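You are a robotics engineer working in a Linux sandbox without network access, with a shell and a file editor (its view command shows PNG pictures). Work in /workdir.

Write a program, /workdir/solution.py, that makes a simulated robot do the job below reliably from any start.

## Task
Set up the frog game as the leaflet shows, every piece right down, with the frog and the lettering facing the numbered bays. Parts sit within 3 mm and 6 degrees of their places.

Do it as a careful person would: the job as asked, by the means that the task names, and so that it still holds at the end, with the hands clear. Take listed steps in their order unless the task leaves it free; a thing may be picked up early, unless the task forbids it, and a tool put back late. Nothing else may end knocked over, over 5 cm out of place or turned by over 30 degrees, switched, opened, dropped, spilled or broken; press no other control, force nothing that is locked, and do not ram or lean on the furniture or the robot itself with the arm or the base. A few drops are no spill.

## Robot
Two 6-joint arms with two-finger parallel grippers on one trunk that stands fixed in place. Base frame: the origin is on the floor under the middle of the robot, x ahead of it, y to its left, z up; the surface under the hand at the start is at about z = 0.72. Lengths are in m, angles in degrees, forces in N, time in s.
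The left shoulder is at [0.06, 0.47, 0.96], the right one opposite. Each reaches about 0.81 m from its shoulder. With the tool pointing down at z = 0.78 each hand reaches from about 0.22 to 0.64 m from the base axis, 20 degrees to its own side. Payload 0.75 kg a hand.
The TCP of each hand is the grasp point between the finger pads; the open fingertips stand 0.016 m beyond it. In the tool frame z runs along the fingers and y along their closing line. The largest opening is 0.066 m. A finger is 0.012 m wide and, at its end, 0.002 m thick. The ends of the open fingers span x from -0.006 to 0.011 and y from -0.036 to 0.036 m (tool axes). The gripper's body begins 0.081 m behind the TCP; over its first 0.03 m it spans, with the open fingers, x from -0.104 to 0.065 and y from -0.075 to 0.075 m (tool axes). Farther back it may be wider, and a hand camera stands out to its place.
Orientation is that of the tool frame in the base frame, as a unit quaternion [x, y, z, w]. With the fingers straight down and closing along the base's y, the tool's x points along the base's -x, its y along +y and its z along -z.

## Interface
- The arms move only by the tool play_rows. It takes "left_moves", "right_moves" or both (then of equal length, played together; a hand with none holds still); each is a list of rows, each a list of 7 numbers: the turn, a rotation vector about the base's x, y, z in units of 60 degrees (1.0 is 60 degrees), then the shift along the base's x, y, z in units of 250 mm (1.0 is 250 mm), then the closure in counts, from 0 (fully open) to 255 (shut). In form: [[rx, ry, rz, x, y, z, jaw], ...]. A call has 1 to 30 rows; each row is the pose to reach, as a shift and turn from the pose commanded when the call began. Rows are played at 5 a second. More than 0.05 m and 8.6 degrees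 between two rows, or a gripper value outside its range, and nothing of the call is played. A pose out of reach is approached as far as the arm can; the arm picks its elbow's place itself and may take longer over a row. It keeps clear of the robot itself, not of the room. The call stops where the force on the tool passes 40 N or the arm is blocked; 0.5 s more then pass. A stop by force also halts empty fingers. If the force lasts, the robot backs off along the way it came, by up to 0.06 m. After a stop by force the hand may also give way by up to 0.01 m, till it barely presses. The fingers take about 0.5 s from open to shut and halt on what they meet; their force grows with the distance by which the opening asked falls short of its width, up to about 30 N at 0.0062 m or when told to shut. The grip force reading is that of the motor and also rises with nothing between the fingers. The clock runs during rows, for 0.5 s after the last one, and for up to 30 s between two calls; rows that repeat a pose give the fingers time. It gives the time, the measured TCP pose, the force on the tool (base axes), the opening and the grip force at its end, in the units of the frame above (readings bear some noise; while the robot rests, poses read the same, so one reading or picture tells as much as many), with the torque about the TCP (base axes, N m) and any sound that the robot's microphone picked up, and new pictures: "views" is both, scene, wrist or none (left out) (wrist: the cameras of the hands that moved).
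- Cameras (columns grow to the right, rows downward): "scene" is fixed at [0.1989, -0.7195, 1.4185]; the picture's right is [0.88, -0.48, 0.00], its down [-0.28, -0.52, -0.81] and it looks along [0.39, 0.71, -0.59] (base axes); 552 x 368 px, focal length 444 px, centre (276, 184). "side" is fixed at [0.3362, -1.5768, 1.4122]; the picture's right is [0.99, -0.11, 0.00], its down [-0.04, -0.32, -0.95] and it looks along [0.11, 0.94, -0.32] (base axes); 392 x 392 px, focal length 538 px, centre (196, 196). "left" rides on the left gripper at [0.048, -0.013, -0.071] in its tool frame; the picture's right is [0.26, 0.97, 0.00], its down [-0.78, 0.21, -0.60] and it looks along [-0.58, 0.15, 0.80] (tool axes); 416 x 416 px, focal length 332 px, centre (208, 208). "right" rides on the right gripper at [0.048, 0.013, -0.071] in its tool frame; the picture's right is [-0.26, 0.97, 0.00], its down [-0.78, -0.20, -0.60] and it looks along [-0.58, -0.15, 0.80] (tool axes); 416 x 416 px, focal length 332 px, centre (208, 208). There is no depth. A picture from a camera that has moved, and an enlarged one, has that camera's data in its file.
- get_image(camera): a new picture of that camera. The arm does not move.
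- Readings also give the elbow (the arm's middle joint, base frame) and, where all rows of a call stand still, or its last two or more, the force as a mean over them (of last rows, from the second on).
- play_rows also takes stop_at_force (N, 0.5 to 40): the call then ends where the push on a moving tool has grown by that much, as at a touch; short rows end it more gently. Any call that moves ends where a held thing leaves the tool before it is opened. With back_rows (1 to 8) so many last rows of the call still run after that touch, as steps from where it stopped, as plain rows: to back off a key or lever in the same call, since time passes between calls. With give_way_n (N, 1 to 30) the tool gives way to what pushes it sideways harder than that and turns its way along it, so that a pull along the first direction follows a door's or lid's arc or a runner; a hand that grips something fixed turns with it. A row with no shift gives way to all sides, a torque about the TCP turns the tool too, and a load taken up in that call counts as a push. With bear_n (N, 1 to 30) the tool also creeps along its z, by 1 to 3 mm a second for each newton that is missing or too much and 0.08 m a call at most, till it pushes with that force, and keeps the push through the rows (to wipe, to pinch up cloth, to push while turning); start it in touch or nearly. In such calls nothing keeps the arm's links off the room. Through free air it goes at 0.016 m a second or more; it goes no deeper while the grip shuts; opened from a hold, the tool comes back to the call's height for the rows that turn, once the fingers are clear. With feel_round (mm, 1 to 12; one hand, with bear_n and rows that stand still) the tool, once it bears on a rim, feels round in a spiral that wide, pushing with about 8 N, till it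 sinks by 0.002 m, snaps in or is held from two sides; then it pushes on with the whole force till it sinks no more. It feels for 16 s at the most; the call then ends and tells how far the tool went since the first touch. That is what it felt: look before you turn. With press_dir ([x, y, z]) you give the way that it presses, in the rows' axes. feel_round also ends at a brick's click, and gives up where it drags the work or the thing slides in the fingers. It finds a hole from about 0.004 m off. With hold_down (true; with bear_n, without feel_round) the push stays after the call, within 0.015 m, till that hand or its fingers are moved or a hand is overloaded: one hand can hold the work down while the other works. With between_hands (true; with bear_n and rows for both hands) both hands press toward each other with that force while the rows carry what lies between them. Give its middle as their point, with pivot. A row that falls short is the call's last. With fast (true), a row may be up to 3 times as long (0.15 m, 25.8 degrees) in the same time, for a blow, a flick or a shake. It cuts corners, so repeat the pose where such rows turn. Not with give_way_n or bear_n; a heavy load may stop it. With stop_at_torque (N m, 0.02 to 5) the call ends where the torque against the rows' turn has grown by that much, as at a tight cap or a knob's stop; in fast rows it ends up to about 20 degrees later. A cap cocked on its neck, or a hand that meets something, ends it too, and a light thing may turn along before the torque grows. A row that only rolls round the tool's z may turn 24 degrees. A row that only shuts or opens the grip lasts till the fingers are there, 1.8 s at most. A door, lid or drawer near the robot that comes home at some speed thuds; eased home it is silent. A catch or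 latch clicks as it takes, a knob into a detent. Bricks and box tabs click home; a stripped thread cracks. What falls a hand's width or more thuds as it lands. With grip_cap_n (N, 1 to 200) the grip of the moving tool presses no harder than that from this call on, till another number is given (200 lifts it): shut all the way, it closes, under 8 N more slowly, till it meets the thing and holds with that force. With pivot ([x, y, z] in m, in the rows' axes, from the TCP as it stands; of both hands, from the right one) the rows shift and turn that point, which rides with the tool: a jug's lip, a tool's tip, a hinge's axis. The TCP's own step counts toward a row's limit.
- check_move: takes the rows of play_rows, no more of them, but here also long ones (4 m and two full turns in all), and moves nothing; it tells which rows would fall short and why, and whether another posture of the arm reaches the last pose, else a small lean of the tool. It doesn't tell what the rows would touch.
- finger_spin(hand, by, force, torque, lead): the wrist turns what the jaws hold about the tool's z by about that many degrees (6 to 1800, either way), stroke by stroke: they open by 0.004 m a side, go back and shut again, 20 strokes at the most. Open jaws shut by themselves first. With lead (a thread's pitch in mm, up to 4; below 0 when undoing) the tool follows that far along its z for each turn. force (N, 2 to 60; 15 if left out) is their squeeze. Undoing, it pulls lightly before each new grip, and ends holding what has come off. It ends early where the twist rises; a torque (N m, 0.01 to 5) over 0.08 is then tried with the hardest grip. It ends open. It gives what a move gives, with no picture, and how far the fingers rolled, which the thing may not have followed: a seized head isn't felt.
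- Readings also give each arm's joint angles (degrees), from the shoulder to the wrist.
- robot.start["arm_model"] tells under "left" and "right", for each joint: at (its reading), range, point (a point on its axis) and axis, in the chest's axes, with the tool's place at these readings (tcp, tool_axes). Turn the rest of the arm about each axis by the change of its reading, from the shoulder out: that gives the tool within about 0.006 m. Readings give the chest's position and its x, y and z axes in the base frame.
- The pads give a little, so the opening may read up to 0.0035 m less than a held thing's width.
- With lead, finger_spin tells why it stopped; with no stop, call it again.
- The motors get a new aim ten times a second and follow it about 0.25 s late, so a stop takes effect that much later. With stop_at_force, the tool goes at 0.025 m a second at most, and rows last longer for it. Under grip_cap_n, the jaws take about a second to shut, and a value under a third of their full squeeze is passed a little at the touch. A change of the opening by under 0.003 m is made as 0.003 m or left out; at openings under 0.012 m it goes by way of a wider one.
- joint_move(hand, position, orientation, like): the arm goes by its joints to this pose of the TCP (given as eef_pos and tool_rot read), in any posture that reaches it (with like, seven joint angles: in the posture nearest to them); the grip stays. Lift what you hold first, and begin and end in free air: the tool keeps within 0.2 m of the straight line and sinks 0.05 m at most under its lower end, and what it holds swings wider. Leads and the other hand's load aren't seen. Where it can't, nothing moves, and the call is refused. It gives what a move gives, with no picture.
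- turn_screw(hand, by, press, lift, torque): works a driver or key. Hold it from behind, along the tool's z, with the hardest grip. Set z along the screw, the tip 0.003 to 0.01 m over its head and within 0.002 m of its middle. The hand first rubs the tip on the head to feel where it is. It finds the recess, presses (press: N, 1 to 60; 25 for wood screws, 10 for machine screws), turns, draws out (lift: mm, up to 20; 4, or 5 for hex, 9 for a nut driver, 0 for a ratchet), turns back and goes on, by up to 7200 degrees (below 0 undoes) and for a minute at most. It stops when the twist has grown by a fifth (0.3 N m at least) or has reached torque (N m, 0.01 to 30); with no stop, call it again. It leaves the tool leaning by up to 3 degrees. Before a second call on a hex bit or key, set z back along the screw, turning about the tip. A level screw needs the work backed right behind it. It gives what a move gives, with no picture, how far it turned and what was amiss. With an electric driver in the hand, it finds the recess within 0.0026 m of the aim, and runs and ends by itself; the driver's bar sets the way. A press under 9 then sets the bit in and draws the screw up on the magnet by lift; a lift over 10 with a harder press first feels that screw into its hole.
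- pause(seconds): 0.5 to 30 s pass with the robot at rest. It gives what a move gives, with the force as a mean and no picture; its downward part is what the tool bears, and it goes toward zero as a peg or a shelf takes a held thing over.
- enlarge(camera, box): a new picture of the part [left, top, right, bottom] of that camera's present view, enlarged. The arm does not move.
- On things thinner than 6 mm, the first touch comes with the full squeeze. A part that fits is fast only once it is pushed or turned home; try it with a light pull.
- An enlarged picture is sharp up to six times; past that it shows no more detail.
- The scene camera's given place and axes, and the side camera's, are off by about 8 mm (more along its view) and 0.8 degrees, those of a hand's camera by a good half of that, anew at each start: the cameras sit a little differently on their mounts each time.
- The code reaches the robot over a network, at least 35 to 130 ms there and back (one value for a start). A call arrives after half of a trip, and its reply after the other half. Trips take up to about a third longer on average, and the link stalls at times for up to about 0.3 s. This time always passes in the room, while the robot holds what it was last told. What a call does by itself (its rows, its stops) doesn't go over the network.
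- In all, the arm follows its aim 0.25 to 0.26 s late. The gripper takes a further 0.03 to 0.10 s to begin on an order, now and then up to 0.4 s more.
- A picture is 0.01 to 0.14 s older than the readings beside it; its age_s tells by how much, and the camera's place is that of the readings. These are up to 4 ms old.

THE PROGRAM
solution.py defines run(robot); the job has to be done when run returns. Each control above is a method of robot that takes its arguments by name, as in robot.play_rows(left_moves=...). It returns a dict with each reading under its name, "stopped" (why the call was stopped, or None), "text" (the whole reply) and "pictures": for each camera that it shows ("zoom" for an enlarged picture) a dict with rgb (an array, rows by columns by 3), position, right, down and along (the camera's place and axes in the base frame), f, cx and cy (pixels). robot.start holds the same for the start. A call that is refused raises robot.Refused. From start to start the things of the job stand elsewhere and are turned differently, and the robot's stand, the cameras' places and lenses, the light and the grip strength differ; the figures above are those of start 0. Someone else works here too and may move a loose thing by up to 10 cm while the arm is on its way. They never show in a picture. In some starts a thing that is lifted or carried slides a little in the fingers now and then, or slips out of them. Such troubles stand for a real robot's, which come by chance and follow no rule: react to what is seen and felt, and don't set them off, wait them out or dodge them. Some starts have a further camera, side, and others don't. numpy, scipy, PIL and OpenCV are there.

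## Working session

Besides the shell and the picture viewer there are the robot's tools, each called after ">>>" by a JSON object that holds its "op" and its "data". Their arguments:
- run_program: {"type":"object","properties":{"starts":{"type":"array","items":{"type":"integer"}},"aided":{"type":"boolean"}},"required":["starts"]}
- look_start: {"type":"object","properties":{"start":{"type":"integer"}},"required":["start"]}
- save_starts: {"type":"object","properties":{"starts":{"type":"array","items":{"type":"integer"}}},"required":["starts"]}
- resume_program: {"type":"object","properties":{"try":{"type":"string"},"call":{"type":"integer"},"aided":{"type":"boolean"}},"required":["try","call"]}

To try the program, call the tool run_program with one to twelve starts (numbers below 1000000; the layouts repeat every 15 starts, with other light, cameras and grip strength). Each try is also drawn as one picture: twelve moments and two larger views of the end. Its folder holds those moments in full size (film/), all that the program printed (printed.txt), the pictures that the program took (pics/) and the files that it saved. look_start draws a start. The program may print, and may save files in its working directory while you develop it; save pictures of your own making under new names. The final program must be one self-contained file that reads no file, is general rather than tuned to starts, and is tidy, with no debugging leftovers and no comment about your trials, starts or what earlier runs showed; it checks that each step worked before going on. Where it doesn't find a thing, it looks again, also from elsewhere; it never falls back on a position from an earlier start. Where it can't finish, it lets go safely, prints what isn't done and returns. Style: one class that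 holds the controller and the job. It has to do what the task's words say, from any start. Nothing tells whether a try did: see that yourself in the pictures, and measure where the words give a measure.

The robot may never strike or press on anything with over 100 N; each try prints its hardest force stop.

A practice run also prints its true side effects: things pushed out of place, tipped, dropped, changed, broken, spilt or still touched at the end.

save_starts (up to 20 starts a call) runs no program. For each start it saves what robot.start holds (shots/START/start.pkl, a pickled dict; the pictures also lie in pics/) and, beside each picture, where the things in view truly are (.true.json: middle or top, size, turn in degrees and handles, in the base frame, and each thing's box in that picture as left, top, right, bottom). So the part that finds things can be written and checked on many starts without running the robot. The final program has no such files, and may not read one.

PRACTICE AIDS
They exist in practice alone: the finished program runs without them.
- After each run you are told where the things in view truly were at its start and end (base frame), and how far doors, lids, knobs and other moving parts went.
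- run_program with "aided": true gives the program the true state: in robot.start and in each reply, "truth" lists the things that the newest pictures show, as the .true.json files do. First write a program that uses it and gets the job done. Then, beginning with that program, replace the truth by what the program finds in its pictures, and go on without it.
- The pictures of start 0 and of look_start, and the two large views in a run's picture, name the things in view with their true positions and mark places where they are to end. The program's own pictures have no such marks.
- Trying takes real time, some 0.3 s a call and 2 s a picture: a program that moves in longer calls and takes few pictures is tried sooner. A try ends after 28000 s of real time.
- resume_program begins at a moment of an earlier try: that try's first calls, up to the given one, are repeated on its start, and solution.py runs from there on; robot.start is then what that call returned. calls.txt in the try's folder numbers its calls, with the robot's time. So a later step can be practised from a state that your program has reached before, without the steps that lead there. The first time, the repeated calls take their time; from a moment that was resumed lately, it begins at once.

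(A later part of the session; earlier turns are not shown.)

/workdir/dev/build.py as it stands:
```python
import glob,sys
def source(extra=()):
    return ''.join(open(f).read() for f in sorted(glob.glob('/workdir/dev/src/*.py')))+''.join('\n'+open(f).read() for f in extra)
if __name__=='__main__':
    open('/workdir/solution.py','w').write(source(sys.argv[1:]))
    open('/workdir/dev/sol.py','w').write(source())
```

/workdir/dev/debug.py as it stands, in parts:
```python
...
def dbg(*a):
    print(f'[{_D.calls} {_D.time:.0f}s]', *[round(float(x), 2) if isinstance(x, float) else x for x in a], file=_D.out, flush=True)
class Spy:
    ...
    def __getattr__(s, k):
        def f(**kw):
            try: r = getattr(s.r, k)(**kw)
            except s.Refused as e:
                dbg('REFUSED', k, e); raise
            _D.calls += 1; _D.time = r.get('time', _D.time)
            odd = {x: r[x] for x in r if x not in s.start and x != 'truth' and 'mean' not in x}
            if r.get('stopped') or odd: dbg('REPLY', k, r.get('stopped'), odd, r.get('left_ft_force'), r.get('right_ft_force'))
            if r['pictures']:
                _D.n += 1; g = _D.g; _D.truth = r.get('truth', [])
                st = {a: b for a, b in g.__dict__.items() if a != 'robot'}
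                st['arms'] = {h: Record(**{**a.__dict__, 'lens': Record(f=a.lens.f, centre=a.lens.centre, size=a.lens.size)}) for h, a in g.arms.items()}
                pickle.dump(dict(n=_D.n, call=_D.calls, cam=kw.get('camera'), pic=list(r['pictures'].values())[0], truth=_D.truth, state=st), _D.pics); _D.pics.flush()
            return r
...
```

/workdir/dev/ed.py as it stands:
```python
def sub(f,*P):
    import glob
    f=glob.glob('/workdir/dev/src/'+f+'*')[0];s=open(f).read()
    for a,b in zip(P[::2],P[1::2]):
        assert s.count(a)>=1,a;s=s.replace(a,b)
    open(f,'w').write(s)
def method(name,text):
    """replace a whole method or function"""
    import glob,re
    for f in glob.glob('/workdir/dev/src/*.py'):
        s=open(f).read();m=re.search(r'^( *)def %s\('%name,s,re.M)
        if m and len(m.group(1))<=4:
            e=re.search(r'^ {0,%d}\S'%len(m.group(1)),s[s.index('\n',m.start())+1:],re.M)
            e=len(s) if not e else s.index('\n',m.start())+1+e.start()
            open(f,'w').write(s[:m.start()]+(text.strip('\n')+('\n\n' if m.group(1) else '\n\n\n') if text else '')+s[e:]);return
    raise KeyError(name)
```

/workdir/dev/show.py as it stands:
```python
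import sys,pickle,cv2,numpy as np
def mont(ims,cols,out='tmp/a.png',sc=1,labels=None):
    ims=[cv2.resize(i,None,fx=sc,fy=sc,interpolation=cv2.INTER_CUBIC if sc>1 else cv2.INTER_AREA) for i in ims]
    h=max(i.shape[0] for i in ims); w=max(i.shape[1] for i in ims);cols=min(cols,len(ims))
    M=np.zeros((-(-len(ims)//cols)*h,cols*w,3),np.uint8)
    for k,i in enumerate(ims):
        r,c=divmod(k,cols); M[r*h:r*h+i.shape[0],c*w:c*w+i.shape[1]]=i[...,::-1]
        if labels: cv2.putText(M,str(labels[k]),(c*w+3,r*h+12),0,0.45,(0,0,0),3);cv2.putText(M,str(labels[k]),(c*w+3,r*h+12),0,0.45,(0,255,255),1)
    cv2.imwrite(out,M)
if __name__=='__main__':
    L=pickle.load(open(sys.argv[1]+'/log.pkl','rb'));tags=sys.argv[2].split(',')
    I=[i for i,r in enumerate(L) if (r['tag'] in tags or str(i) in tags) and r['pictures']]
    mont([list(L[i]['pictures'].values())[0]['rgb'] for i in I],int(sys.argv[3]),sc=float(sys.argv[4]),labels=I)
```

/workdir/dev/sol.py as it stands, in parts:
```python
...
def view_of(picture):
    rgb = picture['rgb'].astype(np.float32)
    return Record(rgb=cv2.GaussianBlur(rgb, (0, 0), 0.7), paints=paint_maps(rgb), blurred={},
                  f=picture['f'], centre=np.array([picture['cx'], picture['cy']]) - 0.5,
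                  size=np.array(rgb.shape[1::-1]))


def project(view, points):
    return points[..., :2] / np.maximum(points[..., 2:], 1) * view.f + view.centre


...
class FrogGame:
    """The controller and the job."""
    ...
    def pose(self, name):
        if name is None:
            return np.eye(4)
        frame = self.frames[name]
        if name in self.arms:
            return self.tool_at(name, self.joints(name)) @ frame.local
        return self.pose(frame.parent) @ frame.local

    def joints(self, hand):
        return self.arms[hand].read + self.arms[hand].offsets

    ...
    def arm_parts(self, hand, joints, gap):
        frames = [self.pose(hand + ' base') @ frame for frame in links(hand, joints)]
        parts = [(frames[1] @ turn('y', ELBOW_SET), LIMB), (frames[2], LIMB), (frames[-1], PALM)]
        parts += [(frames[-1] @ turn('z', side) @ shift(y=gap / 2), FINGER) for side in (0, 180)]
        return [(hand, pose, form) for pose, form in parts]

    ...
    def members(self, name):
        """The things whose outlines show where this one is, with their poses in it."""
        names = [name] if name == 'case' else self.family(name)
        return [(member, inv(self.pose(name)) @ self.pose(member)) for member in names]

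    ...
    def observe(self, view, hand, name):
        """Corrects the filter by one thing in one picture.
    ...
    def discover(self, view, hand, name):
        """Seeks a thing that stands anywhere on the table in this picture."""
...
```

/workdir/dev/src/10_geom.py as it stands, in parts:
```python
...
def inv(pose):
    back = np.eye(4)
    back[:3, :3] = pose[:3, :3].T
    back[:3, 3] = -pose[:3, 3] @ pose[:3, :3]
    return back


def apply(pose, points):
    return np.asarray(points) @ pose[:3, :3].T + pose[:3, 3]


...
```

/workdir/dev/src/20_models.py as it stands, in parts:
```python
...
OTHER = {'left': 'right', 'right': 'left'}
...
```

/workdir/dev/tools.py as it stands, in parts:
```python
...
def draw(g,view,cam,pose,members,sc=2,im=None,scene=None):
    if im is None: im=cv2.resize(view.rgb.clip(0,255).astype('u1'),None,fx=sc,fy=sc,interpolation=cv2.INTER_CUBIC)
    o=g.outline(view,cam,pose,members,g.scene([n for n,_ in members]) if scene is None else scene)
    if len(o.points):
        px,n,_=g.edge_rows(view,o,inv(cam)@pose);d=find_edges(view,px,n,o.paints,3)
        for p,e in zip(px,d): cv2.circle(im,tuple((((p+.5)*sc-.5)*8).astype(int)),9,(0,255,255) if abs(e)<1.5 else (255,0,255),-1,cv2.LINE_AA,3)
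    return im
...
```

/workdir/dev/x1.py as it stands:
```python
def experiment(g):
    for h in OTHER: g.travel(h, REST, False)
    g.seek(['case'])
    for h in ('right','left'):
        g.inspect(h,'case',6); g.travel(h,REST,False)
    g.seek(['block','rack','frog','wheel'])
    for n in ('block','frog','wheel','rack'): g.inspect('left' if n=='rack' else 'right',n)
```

```bash
cd /workdir && cut -c1-200 runs/009_start0/dbg.txt; grep -v "case True" runs/009_start7/dbg.txt | cut -c1-200
```

```text
[2 8s] REPLY play_rows None {"left joints allow a turn about the tool's z of": [200.0, -140.0]} [8.1, -5.3, 5.5] [-1.2, -1.7, -1.3]
[3 14s] REPLY play_rows None {"left joints allow a turn about the tool's z of": [180.0, -160.0]} [4.6, -2.3, 5.5] [-0.2, -0.6, -0.5]
[4 18s] REPLY play_rows None {"left joints allow a turn about the tool's z of": [170.0, -170.0]} [2.7, -2.0, 4.8] [-0.6, -1.5, -0.1]
[6 26s] REPLY play_rows None {"right joints allow a turn about the tool's z of": [130.0, -210.0]} [2.8, -1.7, 3.3] [7.5, 6.8, 4.8]
[7 32s] REPLY play_rows None {"right joints allow a turn about the tool's z of": [160.0, -180.0]} [2.3, -0.3, 2.2] [6.1, 2.2, 5.6]
[8 37s] REPLY play_rows None {"right joints allow a turn about the tool's z of": [170.0, -170.0]} [0.7, 0.3, 1.5] [3.1, 2.7, 6.0]
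[9 43s] REPLY play_rows None {"right joints allow a turn about the tool's z of": [160.0, -180.0]} [1.6, 0.3, 0.0] [-7.7, -1.4, -2.1]
[10 47s] REPLY play_rows None {"right joints allow a turn about the tool's z of": [150.0, -190.0]} [0.9, -0.6, 0.8] [-8.3, -1.6, -1.2]
[11 47s] REPLY get_image None {'taken': ''} None None
[11 47s] DISCOVER #1 right case False 0.22/260 0.22/260 0.22/260 0.19/260 [ 0.5 -1.7  1.  -2.6 -0.6 -3. ]  1.9s
[12 54s] REPLY play_rows None {"right joints allow a turn about the tool's z of": [140.0, -200.0]} [0.6, -0.1, 0.5] [7.4, -2.6, -0.1]
[13 54s] REPLY get_image None {'taken': ''} None None
[13 54s] DISCOVER #2 right case False 0.08/260 0.12/260 0.11/260 0.10/260 [  2.    3.8  11.4  31.5   6.  -18.3]  0.9s
[14 62s] REPLY play_rows None {"left joints allow a turn about the tool's z of": [150.0, -200.0]} [-1.3, 1.1, 3.1] [6.3, -1.4, -1.0]
[15 62s] REPLY get_image None {'taken': ''} None None
[15 62s] DISCOVER #3 left case False 0.85/184 0.85/184 0.85/185 0.42/186 [-0.2  0.3 -0.7  1.  -2.6 -1.5]  1.5s
[16 69s] REPLY play_rows None {"right joints allow a turn about the tool's z of": [160.0, -180.0]} [-1.5, 0.7, 1.2] [2.7, -1.6, -5.9]
[17 69s] REPLY get_image None {'taken': ''} None None
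[17 69s] DISCOVER #4 right case False 0.25/223 0.25/260 0.40/161 0.38/160 [  0.3 -11.4  -0.8   2.5 -30.   -7.3]  1.5s
[18 77s] REPLY play_rows None {"right joints allow a turn about the tool's z of": [120.0, -220.0]} [-2.4, 0.9, 1.3] [8.7, 2.2, -1.2]
[19 77s] REPLY get_image None {'taken': ''} None None
[19 77s] DISCOVER #5 right case False 0.21/181 0.13/260 0.14/207 0.16/189 [  0.9   2.7   8.  -27.  -11.2   8.1]  1.3s
[20 85s] REPLY play_rows None {"left joints allow a turn about the tool's z of": [40.0, -310.0]} [-5.8, 1.1, -2.7] [5.1, 1.4, -0.7]
[21 87s] REPLY play_rows None {"left joints allow a turn about the tool's z of": [20.0, -330.0]} [-3.0, 0.9, 0.4] [6.0, 1.4, -1.8]
[22 87s] REPLY get_image None {'taken': ''} None None
[22 87s] obs #6 left case True 0.96/260 0.96/260 0.96/260 0.24/260 0.96/260 [ 0.3  0.1  0.4  1.5 -5.  -7.4] err [ 1.2 -5.1 -0. ] yaw 0.4 tilt 0 0.1s
[22 87s] DISCOVER #6 left case True   err [ 1.2 -5.1 -0. ] yaw 0.4 tilt 0 2.0s
[23 96s] REPLY play_rows None {"right joints allow a turn about the tool's z of": [140.0, -200.0]} [-2.3, 0.2, 0.5] [-7.8, -4.0, 0.2]
[24 101s] REPLY play_rows None {"right joints allow a turn about the tool's z of": [160.0, -190.0]} [-2.2, 0.5, 1.0] [-5.9, -5.6, 2.3]
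[25 101s] REPLY enlarge None {'1.40 times; it has an f, cx and cy of its own': ''} None None
[25 101s] obs #7 right case True 0.97/260 [  2.6  -0.2  -4.8  26.3 -10.   18.9] err [-2.4 -9.7 -0. ] yaw -0.4 tilt 0 0.1s
[26 108s] REPLY play_rows None {"right joints allow a turn about the tool's z of": [90.0, -250.0]} [-1.3, 0.1, 0.0] [-10.3, -5.7, -0.1]
[27 114s] REPLY play_rows None {"right joints allow a turn about the tool's z of": [30.0, -320.0]} [-0.6, -0.7, 1.2] [-14.7, -7.0, -1.0]
[28 118s] REPLY play_rows None {"right joints allow a turn about the tool's z of": [10.0, -330.0]} [-0.8, 0.5, 1.0] [-15.5, -7.0, -1.8]
[29 118s] REPLY enlarge None {'1.31 times; it has an f, cx and cy of its own': ''} None None
[29 118s] obs #8 right case True 0.97/260 [ 0.4  0.6  1.1 -6.4  3.1 -0.4] err [ -1.8 -10.   -0. ] yaw -0.2 tilt 0 0.1s
[30 125s] REPLY play_rows None {"right joints allow a turn about the tool's z of": [10.0, -330.0]} [-0.7, 0.2, 0.4] [13.0, 13.7, -0.1]
[31 130s] REPLY play_rows None {"right joints allow a turn about the tool's z of": [20.0, -330.0]} [-0.7, -0.9, -0.5] [5.8, 15.4, -1.2]
[32 130s] REPLY enlarge None {'1.47 times; it has an f, cx and cy of its own': ''} None None
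[32 130s] obs #9 right case True 0.96/260 [-0.2 -0.2 -0.2  2.   1.3  1.9] err [-2.5 -7.4 -0. ] yaw -0.4 tilt 0 0.1s
[33 137s] REPLY play_rows None {"right joints allow a turn about the tool's z of": [150.0, -200.0]} [0.0, -1.3, -0.1] [0.0, 1.8, 3.4]
[34 144s] REPLY play_rows None {"right joints allow a turn about the tool's z of": [280.0, -60.0]} [0.2, 0.5, -1.1] [-6.7, -13.0, -1.2]
[35 146s] REPLY play_rows None {"right joints allow a turn about the tool's z of": [310.0, -40.0]} [1.1, 0.5, 0.0] [-4.1, -4.8, 1.6]
[36 146s] REPLY get_image None {'taken': ''} None None
[36 146s] obs #10 right case True 0.93/260 [-0.  -0.1  0.  -0.3  0.6 -0.9] err [-2.5 -7.3 -0. ] yaw -0.4 tilt 0 0.0s
[37 153s] REPLY play_rows None {"right joints allow a turn about the tool's z of": [210.0, -130.0]} [-0.9, -0.2, 0.6] [1.5, 2.4, 2.7]
[38 156s] REPLY play_rows None {"right joints allow a turn about the tool's z of": [190.0, -150.0]} [-1.1, -0.3, -0.3] [0.8, 4.8, 2.3]
[39 156s] REPLY enlarge None {'1.56 times; it has an f, cx and cy of its own': ''} None None
[39 156s] obs #11 right case True 0.96/260 [ 0.   0.1 -0.  -0.2  0.9 -0.2] err [-2.5 -6.7 -0. ] yaw -0.4 tilt 0 0.0s
[40 163s] REPLY play_rows None {"right joints allow a turn about the tool's z of": [140.0, -200.0]} [-0.1, 0.9, 0.3] [0.0, 1.4, -5.4]
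[41 167s] REPLY play_rows None {"right joints allow a turn about the tool's z of": [120.0, -220.0]} [-0.5, -0.6, 0.5] [4.2, 4.6, -3.8]
[42 167s] REPLY enlarge None {'1.32 times; it has an f, cx and cy of its own': ''} None None
[42 167s] obs #12 right case True 0.95/260 [ 0.   0.   0.  -0.6  1.   0.3] err [-2.4 -6.3 -0. ] yaw -0.4 tilt 0 0.0s
[43 174s] REPLY play_rows None {"right joints allow a turn about the tool's z of": [140.0, -200.0]} [-0.2, -0.5, 0.1] [11.0, 7.9, 1.2]
[44 181s] REPLY play_rows None {"right joints allow a turn about the tool's z of": [160.0, -190.0]} [-0.1, -0.3, -0.6] [6.9, 2.3, 3.4]
[45 187s] REPLY play_rows None {"right joints allow a turn about the tool's z of": [170.0, -170.0]} [0.0, 0.2, 0.4] [5.2, 1.0, 3.9]
[46 188s] REPLY play_rows None {"right joints allow a turn about the tool's z of": [170.0, -170.0]} [0.3, -0.3, 0.4] [4.4, 0.6, 3.8]
[47 194s] REPLY play_rows None {"left joints allow a turn about the tool's z of": [10.0, -330.0]} [-8.4, 4.1, -0.8] [3.3, -0.1, 2.1]
[48 194s] REPLY enlarge None {'1.32 times; it has an f, cx and cy of its own': ''} None None
[48 194s] obs #13 left case True 0.92/260 [-0.2 -0.1  0.  -0.1 -0.1  0.4] err [-2.5 -6.4 -0. ] yaw -0.4 tilt 0 0.0s
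[49 201s] REPLY play_rows None {"left joints allow a turn about the tool's z of": [20.0, -320.0]} [-3.9, 5.2, 1.0] [2.7, 0.6, 1.1]
[50 206s] REPLY play_rows None {"left joints allow a turn about the tool's z of": [30.0, -310.0]} [-2.6, 6.2, 0.9] [2.4, 0.8, 1.3]
[51 206s] REPLY enlarge None {'1.28 times; it has an f, cx and cy of its own': ''} None None
[51 206s] obs #14 left case True 0.92/260 [-0.3 -0.3  0.2  4.5  7.3 -1.8] err [ 0.3 -5.9 -0. ] yaw -0.6 tilt 0 0.1s
[52 213s] REPLY play_rows None {"left joints allow a turn about the tool's z of": [110.0, -240.0]} [4.4, -4.5, -4.9] [0.8, 0.6, 0.1]
[53 219s] REPLY play_rows None {"left joints allow a turn about the tool's z of": [160.0, -180.0]} [7.6, -8.6, -1.0] [1.2, -0.5, 0.5]
[54 219s] REPLY enlarge None {'1.26 times; it has an f, cx and cy of its own': ''} None None
[54 219s] obs #15 left case True 0.89/260 [-0.7 -0.2 -0.2 -2.6 -2.9  0.2] err [-0.1 -5.1 -0. ] yaw -0.6 tilt 0 0.1s
[55 226s] REPLY play_rows None {"left joints allow a turn about the tool's z of": [230.0, -110.0]} [-8.4, 6.5, -0.5] [0.9, -0.7, 0.6]
[56 230s] REPLY play_rows None {"left joints allow a turn about the tool's z of": [270.0, -70.0]} [-7.9, 5.2, -0.8] [1.3, -0.6, -0.1]
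[57 230s] REPLY get_image None {'taken': ''} None None
[57 230s] obs #16 left case True 0.95/260 [ 0.1  0.  -0.1 -1.  -0.3 -0.8] err [-0.6 -4.4 -0. ] yaw -0.5 tilt 0 0.0s
[58 237s] REPLY play_rows None {"left joints allow a turn about the tool's z of": [310.0, -40.0]} [-9.4, 10.0, -4.5] [1.0, -0.4, 0.0]
[59 241s] REPLY play_rows None {"left joints allow a turn about the tool's z of": [320.0, -20.0]} [-7.0, 8.5, -4.2] [1.5, 1.0, 0.7]
[60 241s] REPLY enlarge None {'1.33 times; it has an f, cx and cy of its own': ''} None None
[60 241s] obs #17 left case True 0.92/260 [-0.   0.   0.  -0.6  0.8 -0.6] err [-1.1 -3.7 -0. ] yaw -0.5 tilt 0 0.0s
[61 248s] REPLY play_rows None {"left joints allow a turn about the tool's z of": [190.0, -150.0]} [-6.9, 6.9, -1.8] [0.8, 0.3, 0.2]
[62 254s] REPLY play_rows None {"left joints allow a turn about the tool's z of": [60.0, -280.0]} [-5.6, 3.2, -0.1] [0.3, -0.2, -0.1]
[63 256s] REPLY play_rows None {"left joints allow a turn about the tool's z of": [60.0, -280.0]} [-12.7, 11.7, -5.0] [2.0, 0.3, 0.1]
[64 256s] REPLY get_image None {'taken': ''} None None
[64 256s] obs #18 left case True 0.95/260 [-0.   0.2  0.1 -0.1 -0.1  0.2] err [-1.  -3.9 -0. ] yaw -0.5 tilt 0 0.0s
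[65 263s] REPLY play_rows None {"left joints allow a turn about the tool's z of": [100.0, -240.0]} [12.4, -6.1, 3.8] [0.7, 0.3, -0.7]
[66 269s] REPLY play_rows None {"left joints allow a turn about the tool's z of": [130.0, -210.0]} [8.0, -1.9, 3.8] [0.5, 0.4, -0.3]
[67 276s] REPLY play_rows None {"left joints allow a turn about the tool's z of": [170.0, -170.0]} [5.7, -1.1, 3.8] [0.7, -0.1, 0.4]
[68 278s] REPLY play_rows None {"left joints allow a turn about the tool's z of": [170.0, -170.0]} [4.0, 0.8, 5.3] [0.8, 0.5, -0.1]
[69 284s] REPLY play_rows None {"right joints allow a turn about the tool's z of": [130.0, -210.0]} [3.5, -0.2, 2.3] [-6.1, -2.0, -2.5]
[70 289s] REPLY play_rows None {"right joints allow a turn about the tool's z of": [110.0, -230.0]} [2.0, 0.8, 1.8] [-0.3, -1.7, 1.0]
[71 289s] REPLY get_image None {'taken': ''} None None
[71 289s] obs #19 right block True 0.83/260 0.83/260 0.84/260 0.10/103 0.84/260 0.84/260 [ 0.1  0.1 -0.2 -0.1 -0.1 -1.9] err [-2.2 -4.4  0.4] yaw 0.0 tilt 0 0.2s
[71 289s] DISCOVER #19 right block True   err [-2.2 -4.4  0.4] yaw 0.0 tilt 0 2.5s
[71 289s] DISCOVER #19 right rack False 0.09/232 0.08/184 0.06/260 0.08/180 [ 0.   0.1  0.6 -0.7 23.8 -1. ]  2.1s
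[71 289s] DISCOVER #19 right frog False 0.75/24 0.68/30 0.68/31 0.69/27 [-0.1 -0.  -3.2  3.  -4.8  1.4]  1.0s
[71 289s] obs #19 right wheel True 0.92/56 0.88/55 0.89/55 0.91/56 0.91/56 [ 0.   0.   2.  -0.2  0.3 -0.3] err [-1.  -5.1 -0. ] yaw -0.5 tilt 0 0.0s
[71 289s] DISCOVER #19 right wheel True   err [-1.  -5.1 -0. ] yaw -0.5 tilt 0 0.4s
[72 300s] REPLY play_rows None {"right joints allow a turn about the tool's z of": [120.0, -220.0]} [1.0, 0.1, 0.7] [2.8, -0.6, 3.4]
[73 300s] REPLY get_image None {'taken': ''} None None
[73 300s] DISCOVER #20 right rack False 0.11/235 0.11/260 0.04/260 0.08/260 [ 0.1  0.1  2.4  1.   2.3 -1.3]  1.3s
[73 300s] obs #20 right frog True 0.76/82 0.78/81 0.79/80 0.80/80 0.79/80 0.78/80 [-0.  -0.1 -8.9  1.7 -0.7  2.1] err [-1.7 -6.2  2. ] yaw -0.9 tilt 0 0.1s
[73 300s] DISCOVER #20 right frog True   err [-1.7 -6.2  2. ] yaw -0.9 tilt 0 1.1s
[74 309s] REPLY play_rows None {"left joints allow a turn about the tool's z of": [180.0, -160.0]} [-6.0, 2.9, -3.1] [1.0, -0.6, 0.7]
[75 310s] REPLY play_rows None {"left joints allow a turn about the tool's z of": [180.0, -160.0]} [-6.0, 2.7, -1.9] [0.7, -0.9, 1.0]
[76 310s] REPLY get_image None {'taken': ''} None None
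[76 310s] obs #21 left rack True 0.93/260 0.93/260 0.93/260 0.00/0 0.93/260 [ 0.1 -0.   0.   0.4  1.2 -0.9] err [ 2.3 -2.9  0.4] yaw 0.3 tilt 0 0.1s
[76 310s] DISCOVER #21 left rack True   err [ 2.3 -2.9  0.4] yaw 0.3 tilt 0 2.1s
[77 318s] REPLY play_rows None {"right joints allow a turn about the tool's z of": [170.0, -170.0]} [-3.2, 2.1, -0.7] [-1.7, -1.2, 4.1]
[78 318s] REPLY enlarge None {'1.53 times; it has an f, cx and cy of its own': ''} None None
[78 318s] obs #22 right block True 0.87/260 [ 0.4  0.4  0.  -0.6  1.3  0.2] err [-1.5 -4.4  0.4] yaw 0.1 tilt 0 0.1s
[79 325s] REPLY play_rows None {"right joints allow a turn about the tool's z of": [110.0, -230.0]} [-2.8, 1.0, -0.7] [-10.5, 0.0, -1.8]
[80 332s] REPLY play_rows None {"right joints allow a turn about the tool's z of": [40.0, -300.0]} [-1.1, 1.4, -0.3] [-13.2, 0.8, -0.1]
[81 335s] REPLY play_rows None {"right joints allow a turn about the tool's z of": [20.0, -320.0]} [-1.1, 1.6, -1.2] [-14.3, 1.7, 0.0]
[82 335s] REPLY enlarge None {'1.56 times; it has an f, cx and cy of its own': ''} None None
[82 335s] obs #23 right block True 0.83/260 0.82/260 [ 0.1  0.   0.1 -0.5 -1.2 -0.5] err [-2.3 -4.3  0.4] yaw 0.1 tilt 0 0.2s
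[83 342s] REPLY play_rows None {"right joints allow a turn about the tool's z of": [10.0, -340.0]} [-1.4, 0.3, -0.6] [1.8, -1.8, 4.0]
[84 342s] REPLY enlarge None {'2.30 times; it has an f, cx and cy of its own': ''} None None
[84 342s] obs #24 right frog True 0.80/104 0.80/104 [-0.2 -0.1  0.4 -0.2 -0.7  0.7] err [-2.6 -6.4  2.2] yaw -0.5 tilt 0 0.1s
[85 349s] REPLY play_rows None {"right joints allow a turn about the tool's z of": [30.0, -310.0]} [-0.7, 1.3, 0.6] [-13.0, -6.5, 2.5]
[86 352s] REPLY play_rows None {"right joints allow a turn about the tool's z of": [40.0, -300.0]} [0.1, -0.2, 0.5] [-15.8, -9.6, 1.0]
[87 352s] REPLY enlarge None {'2.38 times; it has an f, cx and cy of its own': ''} None None
[87 352s] obs #25 right frog True 0.80/107 0.79/108 [-0.1  0.3 -0.1 -0.6  2.2 -1.3] err [-2.8 -5.3  1.9] yaw -0.5 tilt 0 0.1s
[88 359s] REPLY play_rows None {"right joints allow a turn about the tool's z of": [70.0, -270.0]} [-0.6, 0.5, 1.1] [21.0, 7.6, -4.2]
[89 362s] REPLY play_rows None {"right joints allow a turn about the tool's z of": [70.0, -270.0]} [-0.6, 1.1, 0.0] [15.4, 4.9, -3.9]
[90 362s] REPLY enlarge None {'2.65 times; it has an f, cx and cy of its own': ''} None None
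[90 362s] obs #26 right wheel True 0.97/91 [ 0.   0.  -0.2  0.6 -0.1  0.1] err [-1.3 -4.6 -0. ] yaw -0.7 tilt 0 0.0s
[91 368s] REPLY play_rows None {"right joints allow a turn about the tool's z of": [90.0, -260.0]} [-1.0, -0.9, 0.9] [15.0, 10.8, -2.4]
[92 374s] REPLY play_rows None {"right joints allow a turn about the tool's z of": [100.0, -250.0]} [-0.2, 1.4, -0.2] [8.8, 10.0, -4.2]
[93 374s] REPLY enlarge None {'2.94 times; it has an f, cx and cy of its own': ''} None None
[93 374s] obs #27 right wheel True 0.98/100 [-0.  -0.1 -0.   1.4  0.4 -0.3] err [-0.9 -4.3 -0. ] yaw -0.7 tilt 0 0.0s
[94 381s] REPLY play_rows None {"left joints allow a turn about the tool's z of": [200.0, -140.0]} [-9.6, 3.6, -1.7] [7.3, 8.3, -3.2]
[95 383s] REPLY play_rows None {"left joints allow a turn about the tool's z of": [200.0, -140.0]} [-7.3, 3.7, -1.1] [6.8, 7.7, -3.0]
[96 383s] REPLY enlarge None {'1.62 times; it has an f, cx and cy of its own': ''} None None
[96 383s] obs #28 left rack True 0.91/260 [ 0.4 -0.   0.  -0.8 -1.5 -0.7] err [ 0.9 -2.8  0.4] yaw 0.3 tilt 0 0.0s
[97 389s] REPLY play_rows None {"left joints allow a turn about the tool's z of": [130.0, -210.0]} [-11.8, 1.4, -3.2] [5.8, 7.2, -2.3]
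[98 396s] REPLY play_rows None {"left joints allow a turn about the tool's z of": [60.0, -280.0]} [-13.4, -2.5, -2.2] [4.4, 4.7, -1.4]
[99 400s] REPLY play_rows None {"left joints allow a turn about the tool's z of": [40.0, -310.0]} [-7.8, -2.2, 0.7] [3.6, 4.6, -2.1]
[100 400s] REPLY enlarge None {'1.42 times; it has an f, cx and cy of its own': ''} None None
[100 400s] obs #29 left rack True 0.81/260 0.81/260 [-0.3  0.2 -0.2  1.  -2.1 -0.1] err [ 0.2 -3.4  0.4] yaw 0.3 tilt 0 0.1s
[100 400s] left offsets [ 0.08  0.02 -0.37  0.23  0.5  -0.57] [0.49 0.24 0.16 0.07 0.1  0.44] cam sd [0.07 0.24 0.32 0.57 0.67 0.82] learnt [0. 0. 0. 0. 0. 0. 0. 0. 0. 0. 0. 0.]
[100 400s] right offsets [ 0.99  0.1   0.06 -4.63  0.76  1.87] [0.48 0.2  0.14 0.06 0.07 0.41] cam sd [0.06 0.24 0.32 0.46 0.46 0.67] learnt [0. 0. 0. 0. 0. 0. 0. 0. 0. 0. 0. 0.]
[2 8s] REPLY play_rows None {"left joints allow a turn about the tool's z of": [200.0, -140.0]} [9.7, -6.5, 3.3] [-3.1, -2.5, -1.4]
[3 14s] REPLY play_rows None {"left joints allow a turn about the tool's z of": [180.0, -160.0]} [6.4, -1.5, 5.7] [-2.7, -1.7, -0.8]
[4 19s] REPLY play_rows None {"left joints allow a turn about the tool's z of": [170.0, -170.0]} [6.4, 0.4, 4.5] [-1.5, -2.2, 0.0]
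[6 26s] REPLY play_rows None {"right joints allow a turn about the tool's z of": [150.0, -190.0]} [3.5, -0.2, 2.8] [9.3, 4.8, 3.0]
[7 33s] REPLY play_rows None {"right joints allow a turn about the tool's z of": [170.0, -170.0]} [2.6, 0.7, 1.6] [5.5, 1.8, 4.6]
[8 36s] REPLY play_rows None {"right joints allow a turn about the tool's z of": [170.0, -170.0]} [0.9, 0.1, 1.4] [4.0, 0.8, 3.3]
[9 42s] REPLY play_rows None {"right joints allow a turn about the tool's z of": [160.0, -180.0]} [1.7, -0.1, 0.8] [-8.4, -1.5, -2.6]
[10 46s] REPLY play_rows None {"right joints allow a turn about the tool's z of": [150.0, -190.0]} [2.0, 0.4, 0.4] [-8.2, -2.7, -0.5]
[11 46s] REPLY get_image None {'taken': ''} None None
[12 55s] REPLY play_rows None {"right joints allow a turn about the tool's z of": [170.0, -180.0]} [1.6, -0.7, 0.1] [0.3, -1.3, 4.6]
[13 56s] REPLY play_rows None {"right joints allow a turn about the tool's z of": [170.0, -170.0]} [1.4, 0.0, 0.4] [-0.2, -1.7, 3.1]
[14 56s] REPLY enlarge None {'1.38 times; it has an f, cx and cy of its own': ''} None None
[15 63s] REPLY play_rows None {"right joints allow a turn about the tool's z of": [110.0, -230.0]} [0.7, -0.7, 1.0] [-9.8, -4.4, -0.1]
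[16 70s] REPLY play_rows None {"right joints allow a turn about the tool's z of": [50.0, -290.0]} [1.3, 0.5, 0.2] [-14.5, -5.1, -1.8]
[17 75s] REPLY play_rows None {"right joints allow a turn about the tool's z of": [20.0, -320.0]} [1.3, 0.4, 1.3] [-17.3, -5.7, -1.6]
[18 75s] REPLY enlarge None {'1.40 times; it has an f, cx and cy of its own': ''} None None
[19 82s] REPLY play_rows None {"right joints allow a turn about the tool's z of": [40.0, -300.0]} [0.9, 0.2, -0.2] [-10.7, -14.7, -2.8]
[20 86s] REPLY play_rows None {"right joints allow a turn about the tool's z of": [50.0, -290.0]} [-0.3, 0.0, 1.1] [-6.0, -13.6, -1.3]
[21 86s] REPLY enlarge None {'1.36 times; it has an f, cx and cy of its own': ''} None None
[22 93s] REPLY play_rows None {"right joints allow a turn about the tool's z of": [160.0, -180.0]} [0.0, -1.2, -0.4] [3.2, 6.3, -4.1]
[23 100s] REPLY play_rows None {"right joints allow a turn about the tool's z of": [280.0, -70.0]} [0.7, -0.1, 0.5] [6.6, 9.6, -1.4]
[24 103s] REPLY play_rows None {"right joints allow a turn about the tool's z of": [310.0, -40.0]} [1.1, -0.2, -0.4] [7.1, 8.3, -0.8]
[25 103s] REPLY enlarge None {'1.36 times; it has an f, cx and cy of its own': ''} None None
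[26 110s] REPLY play_rows None {"right joints allow a turn about the tool's z of": [230.0, -110.0]} [-0.2, -0.6, 0.5] [-14.7, -11.0, -3.2]
[27 114s] REPLY play_rows None {"right joints allow a turn about the tool's z of": [200.0, -150.0]} [0.4, -0.2, 0.4] [0.5, 0.1, 2.8]
[28 114s] REPLY enlarge None {'1.20 times; it has an f, cx and cy of its own': ''} None None
[29 121s] REPLY play_rows None {"right joints allow a turn about the tool's z of": [220.0, -120.0]} [0.3, -0.1, -0.1] [12.7, 17.2, -1.8]
[30 128s] REPLY play_rows None {"right joints allow a turn about the tool's z of": [240.0, -100.0]} [0.0, 0.2, 0.5] [2.4, 12.7, -5.1]
[31 129s] REPLY play_rows None {"right joints allow a turn about the tool's z of": [240.0, -100.0]} [0.1, 0.4, 0.5] [3.7, 13.4, -5.9]
[32 129s] REPLY enlarge None {'1.25 times; it has an f, cx and cy of its own': ''} None None
[33 136s] REPLY play_rows None {"right joints allow a turn about the tool's z of": [220.0, -120.0]} [0.7, 0.9, -0.3] [6.6, 12.0, 0.0]
[34 143s] REPLY play_rows None {"right joints allow a turn about the tool's z of": [200.0, -140.0]} [-0.3, 0.8, 0.4] [7.3, 5.9, 2.3]
[35 149s] REPLY play_rows None {"right joints allow a turn about the tool's z of": [180.0, -160.0]} [-0.1, -0.1, 0.6] [6.2, 2.9, 4.3]
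[36 155s] REPLY play_rows None {"right joints allow a turn about the tool's z of": [170.0, -170.0]} [-0.5, 0.0, -0.8] [4.6, -0.5, 4.3]
[37 162s] REPLY play_rows None {"left joints allow a turn about the tool's z of": [180.0, -160.0]} [-8.3, 2.6, -3.7] [4.0, -0.1, 2.1]
[38 168s] REPLY play_rows None {"left joints allow a turn about the tool's z of": [180.0, -160.0]} [-9.7, 3.4, 1.9] [3.0, 0.0, 1.9]
[39 169s] REPLY play_rows None {"left joints allow a turn about the tool's z of": [180.0, -160.0]} [-8.7, 3.6, 0.3] [3.6, -0.6, 1.3]
[40 169s] REPLY enlarge None {'1.30 times; it has an f, cx and cy of its own': ''} None None
[41 176s] REPLY play_rows None {"left joints allow a turn about the tool's z of": [240.0, -100.0]} [-6.2, 5.2, 1.0] [1.9, -0.1, 1.1]
[42 183s] REPLY play_rows None {"left joints allow a turn about the tool's z of": [300.0, -50.0]} [-6.0, 7.8, 0.9] [1.9, -0.9, -0.7]
[43 187s] REPLY play_rows None {"left joints allow a turn about the tool's z of": [320.0, -20.0]} [-4.4, 7.4, 0.5] [1.7, -0.4, 0.4]
[44 187s] REPLY enlarge None {'1.29 times; it has an f, cx and cy of its own': ''} None None
[45 194s] REPLY play_rows None {"left joints allow a turn about the tool's z of": [320.0, -20.0]} [-11.2, 10.6, -1.5] [0.3, -0.6, 0.6]
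[46 200s] REPLY play_rows None {"left joints allow a turn about the tool's z of": [320.0, -20.0]} [-19.3, 5.6, -2.1] [0.9, 0.1, -0.2]
[47 202s] REPLY play_rows None {"left joints allow a turn about the tool's z of": [320.0, -20.0]} [-7.9, 2.9, 0.8] [0.6, -0.6, 0.6]
[48 202s] REPLY enlarge None {'1.31 times; it has an f, cx and cy of its own': ''} None None
[49 209s] REPLY play_rows None {"left joints allow a turn about the tool's z of": [250.0, -90.0]} [6.8, -3.2, -3.3] [0.6, 0.0, -0.1]
[50 211s] REPLY play_rows None {"left joints allow a turn about the tool's z of": [250.0, -100.0]} [6.7, -5.1, -2.3] [0.0, -0.3, 0.0]
[51 211s] REPLY enlarge None {'1.26 times; it has an f, cx and cy of its own': ''} None None
[52 218s] REPLY play_rows None {"left joints allow a turn about the tool's z of": [150.0, -200.0]} [-10.4, 4.0, -0.2] [0.6, -0.8, 0.3]
[53 222s] REPLY play_rows None {"left joints allow a turn about the tool's z of": [90.0, -250.0]} [-11.6, 3.4, -0.2] [-0.1, 0.3, -0.1]
[54 222s] REPLY enlarge None {'1.42 times; it has an f, cx and cy of its own': ''} None None
[55 229s] REPLY play_rows None {"left joints allow a turn about the tool's z of": [120.0, -220.0]} [17.1, -14.0, -0.3] [0.4, 0.2, 0.7]
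[56 236s] REPLY play_rows None {"left joints allow a turn about the tool's z of": [160.0, -180.0]} [8.6, -16.1, 1.3] [0.6, 1.1, -0.7]
[57 237s] REPLY play_rows None {"left joints allow a turn about the tool's z of": [160.0, -180.0]} [8.0, -14.9, 0.2] [-0.2, 0.2, 0.8]
[58 237s] REPLY enlarge None {'1.36 times; it has an f, cx and cy of its own': ''} None None
[59 244s] REPLY play_rows None {"left joints allow a turn about the tool's z of": [160.0, -180.0]} [9.1, -8.2, 1.7] [-0.2, -0.5, 0.4]
[60 251s] REPLY play_rows None {"left joints allow a turn about the tool's z of": [170.0, -180.0]} [7.8, -3.3, 3.5] [1.0, 1.4, -1.0]
[61 256s] REPLY play_rows None {"left joints allow a turn about the tool's z of": [170.0, -170.0]} [4.3, -1.1, 5.0] [0.1, 0.5, 0.7]
[62 263s] REPLY play_rows None {"right joints allow a turn about the tool's z of": [160.0, -180.0]} [3.8, -0.9, 3.1] [-6.8, -1.9, -4.9]
[63 268s] REPLY play_rows None {"right joints allow a turn about the tool's z of": [150.0, -190.0]} [3.5, -0.2, 1.7] [-7.4, -3.5, -1.7]
[64 268s] REPLY get_image None {'taken': ''} None None
[64 268s] DISCOVER #14 right block False 0.27/260 0.29/260 0.27/260 0.30/260 [ 0.   0.3 -0.7  5.1 -0.2  3.4]  2.2s
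[64 268s] obs #14 right rack True 0.84/260 0.84/260 0.85/260 0.86/260 0.84/260 0.84/260 [ 0.  -0.2 -0.4 -2.3  1.9 -1.8] err [1.7 2.6 0.5] yaw -0.2 tilt 0 0.1s
[64 268s] DISCOVER #14 right rack True   err [1.7 2.6 0.5] yaw -0.2 tilt 0 2.1s
[64 268s] obs #14 right frog True 0.93/52 0.92/52 0.93/51 0.92/52 0.93/52 [ 0.  -0.1 -0.5 -2.3 -0.2  5.4] err [ 3.  -1.   3.4] yaw -1.4 tilt 0 0.0s
[64 268s] DISCOVER #14 right frog True   err [ 3.  -1.   3.4] yaw -1.4 tilt 0 1.0s
[64 268s] obs #14 right wheel True 0.87/52 0.88/51 0.88/52 0.91/51 0.89/51 [ 0.  -0.  -6.9 -0.4 -0.6 -0.5] err [ 3.1  1.6 -0. ] yaw -0.1 tilt 0 0.0s
[64 268s] DISCOVER #14 right wheel True   err [ 3.1  1.6 -0. ] yaw -0.1 tilt 0 0.3s
[65 279s] REPLY play_rows None {"right joints allow a turn about the tool's z of": [150.0, -190.0]} [2.2, -0.8, 0.8] [0.3, 0.5, -5.5]
[66 279s] REPLY get_image None {'taken': ''} None None
[66 279s] obs #15 right block True 0.83/260 0.83/260 0.83/260 0.82/260 0.82/260 0.82/260 [ 0.1 -0.  -0.2 -0.1  0.6 -1.1] err [3.  1.9 0.4] yaw 0.3 tilt 0 0.2s
[66 279s] DISCOVER #15 right block True   err [3.  1.9 0.4] yaw 0.3 tilt 0 2.2s
[67 288s] REPLY play_rows None {"right joints allow a turn about the tool's z of": [160.0, -180.0]} [0.9, -0.8, -0.5] [1.1, 0.0, 5.1]
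[68 288s] REPLY enlarge None {'1.55 times; it has an f, cx and cy of its own': ''} None None
[68 288s] obs #16 right block True 0.89/260 [ 0.2  0.3 -0.   0.9  0.5  0.4] err [3.2 1.2 0.5] yaw 0.3 tilt 0 0.1s
[69 295s] REPLY play_rows None {"right joints allow a turn about the tool's z of": [120.0, -220.0]} [0.9, -0.8, 0.7] [-10.3, -4.5, -0.7]
[70 302s] REPLY play_rows None {"right joints allow a turn about the tool's z of": [80.0, -260.0]} [0.7, -1.2, 0.5] [-11.0, -8.7, -1.3]
[71 308s] REPLY play_rows None {"right joints allow a turn about the tool's z of": [40.0, -300.0]} [0.7, -0.8, 0.0] [-8.4, -14.1, -1.0]
[72 309s] REPLY play_rows None {"right joints allow a turn about the tool's z of": [40.0, -300.0]} [1.1, -0.4, -0.9] [-7.8, -12.1, -0.8]
[73 309s] REPLY enlarge None {'1.68 times; it has an f, cx and cy of its own': ''} None None
[73 309s] obs #17 right block True 0.79/260 0.79/260 [0.4 0.  0.  0.2 0.7 0.4] err [3.4 1.1 0.5] yaw 0.3 tilt 0 0.2s
[74 314s] REPLY play_rows None {"right joints allow a turn about the tool's z of": [30.0, -310.0]} [0.5, -0.9, 0.6] [1.3, 13.7, 0.0]
[75 314s] REPLY enlarge None {'2.72 times; it has an f, cx and cy of its own': ''} None None
[75 314s] obs #18 right frog True 0.77/101 0.77/101 [-0.2 -0.1  1.1  3.2  1.  -1.9] err [2.  1.3 1.5] yaw -0.4 tilt 0 0.1s
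[76 321s] REPLY play_rows None {"right joints allow a turn about the tool's z of": [10.0, -330.0]} [0.1, -0.7, 0.2] [6.5, 11.0, -2.5]
[77 325s] REPLY play_rows None {"right joints allow a turn about the tool's z of": [0.0, -340.0]} [0.6, -0.9, 0.2] [12.2, 14.5, -0.6]
[78 325s] REPLY enlarge None {'2.87 times; it has an f, cx and cy of its own': ''} None None
[78 325s] obs #19 right frog True 0.79/96 0.81/96 [-0.1 -0.1 -0.2 -0.2 -0.9  1. ] err [2.4 1.1 2. ] yaw -0.5 tilt 0 0.1s
[79 332s] REPLY play_rows None {"right joints allow a turn about the tool's z of": [0.0, -340.0]} [0.5, -0.6, -0.5] [-0.4, -0.4, 3.1]
[80 332s] REPLY enlarge None {'2.82 times; it has an f, cx and cy of its own': ''} None None
[80 332s] obs #20 right wheel True 0.93/90 [ 0.1 -0.1 -0.1  0.7 -0.8 -1.1] err [ 3.3  2.1 -0.1] yaw -0.2 tilt 0 0.0s
[81 339s] REPLY play_rows None {"right joints allow a turn about the tool's z of": [90.0, -250.0]} [-0.2, 0.6, 0.3] [-14.7, -7.5, 0.0]
[82 342s] REPLY play_rows None {"right joints allow a turn about the tool's z of": [110.0, -230.0]} [0.4, -1.0, 0.2] [-13.5, -7.4, 0.3]
[83 342s] REPLY enlarge None {'2.63 times; it has an f, cx and cy of its own': ''} None None
[83 342s] obs #21 right wheel True 0.98/88 [ 0.1  0.   0.1 -0.4 -0.1  0.1] err [ 3.3  2.  -0.1] yaw -0.1 tilt 0 0.0s
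[84 348s] REPLY play_rows None {"left joints allow a turn about the tool's z of": [170.0, -170.0]} [-9.0, 1.0, -3.0] [-9.8, -4.9, 0.7]
[85 351s] REPLY play_rows None {"left joints allow a turn about the tool's z of": [170.0, -170.0]} [-9.4, 0.9, -1.4] [-7.8, -4.9, 0.6]
[86 351s] REPLY enlarge None {'1.28 times; it has an f, cx and cy of its own': ''} None None
[86 351s] obs #22 left rack True 0.89/260 [0.4 0.1 0.  1.8 0.7 0.5] err [2.  2.  0.5] yaw -0.2 tilt 0 0.1s
[87 358s] REPLY play_rows None {"left joints allow a turn about the tool's z of": [230.0, -120.0]} [-12.7, 3.2, -3.6] [-5.8, -2.7, 0.6]
[88 365s] REPLY play_rows None {"left joints allow a turn about the tool's z of": [290.0, -60.0]} [-12.6, 5.7, -1.9] [-4.9, -1.9, 0.7]
[89 369s] REPLY play_rows None {"left joints allow a turn about the tool's z of": [320.0, -20.0]} [-14.8, 8.1, -2.6] [-3.8, -1.7, 0.5]
[90 369s] REPLY enlarge None {'1.23 times; it has an f, cx and cy of its own': ''} None None
[90 369s] obs #23 left rack True 0.80/260 0.79/260 [-0.2  0.1 -0.  -0.3 -0.3 -1.2] err [1.6 2.4 0.5] yaw -0.2 tilt 0 0.1s
[90 369s] left offsets [-0.42 -0.18 -0.15  1.3  -0.48  1.58] [0.48 0.25 0.19 0.06 0.09 0.41] cam sd [0.06 0.24 0.32 0.5  0.51 0.7 ] learnt [0. 0. 0. 0. 0. 0. 0. 0. 0. 0. 0. 0.]
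[90 369s] right offsets [-0.65  0.18 -0.12  2.76 -0.74 -2.76] [0.48 0.19 0.14 0.05 0.07 0.4 ] cam sd [0.06 0.24 0.32 0.45 0.41 0.55] learnt [0. 0. 0. 0. 0. 0. 0. 0. 0. 0. 0. 0.]
```

```bash
cd /workdir && python3 - <<'E'
s=open('dev/debug.py').read()
s=s.replace("and 'mean' not in x}","and not any(w in x for w in ('mean', 'allow', 'taken', 'times;'))}")
open('dev/debug.py','w').write(s)
E
cat >> dev/tools.py <<'E'
def views(run):
    f=open(f'runs/{run}/views.pkl','rb')
    while True:
        try: yield pickle.load(f)
        except EOFError: return
def restore(v):
    g=FrogGame.__new__(FrogGame);g.__dict__.update(pickle.loads(pickle.dumps(v['state'])));return g
E
cat > dev/view.py <<'E'
from tools import *
# view.py RUN n[:name,name | :@paint] ...   env SC scale, COLS
import os
A=[a.split(':') for a in sys.argv[2:]];V={v['n']:v for v in views(sys.argv[1]) if str(v['n']) in [a[0] for a in A]};ims=[];sc=float(os.environ.get('SC',1))
for a in A:
    v=V[int(a[0])];g=restore(v);view=view_of(v['pic']);h=v['cam'];im=cv2.resize(v['pic']['rgb'],None,fx=sc,fy=sc,interpolation=cv2.INTER_CUBIC)
    for n in a[1].replace('_',' ').split(',') if a[1:] else []:
        if n[0]=='@': im=cv2.resize(np.dstack([view.paints[n[1:]]*255]*3).astype('u1'),None,fx=sc,fy=sc);continue
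        if n in OTHER:
            for _,T,form in g.arm_parts(n,g.joints(n),g.arms[n].gap):
                for s in form.solids:
                    p=apply(inv(g.pose(h+' camera'))@T,s.hull.points)
                    if p[:,2].min()>1:cv2.polylines(im,[(cv2.convexHull(project(view,p).astype('f4'))*sc).astype(int)],1,(255,255,0),1,cv2.LINE_AA)
            continue
        if n[0]=='?': n=n[1:];print(a,g.discover(view,h,n))
        elif n[0]=='=': n=n[1:]
        else: print(a[0],n,g.observe(view,h,n))
        if n in g.known: draw(g,view,g.pose(h+' camera'),g.pose(n),g.members(n),sc,im)
    ims.append(im)
mont(ims,int(os.environ.get('COLS',4)),labels=[a[0] for a in A])
E
SC=.8 COLS=5 python3 dev/view.py 009_start0 1 1:@wood 1:@hole 3 4 24:frog 25:frog 25:@frog 23:block,right 29:rack,left
```

```text
24 frog True
25 frog True
23 block True
29 rack True
```

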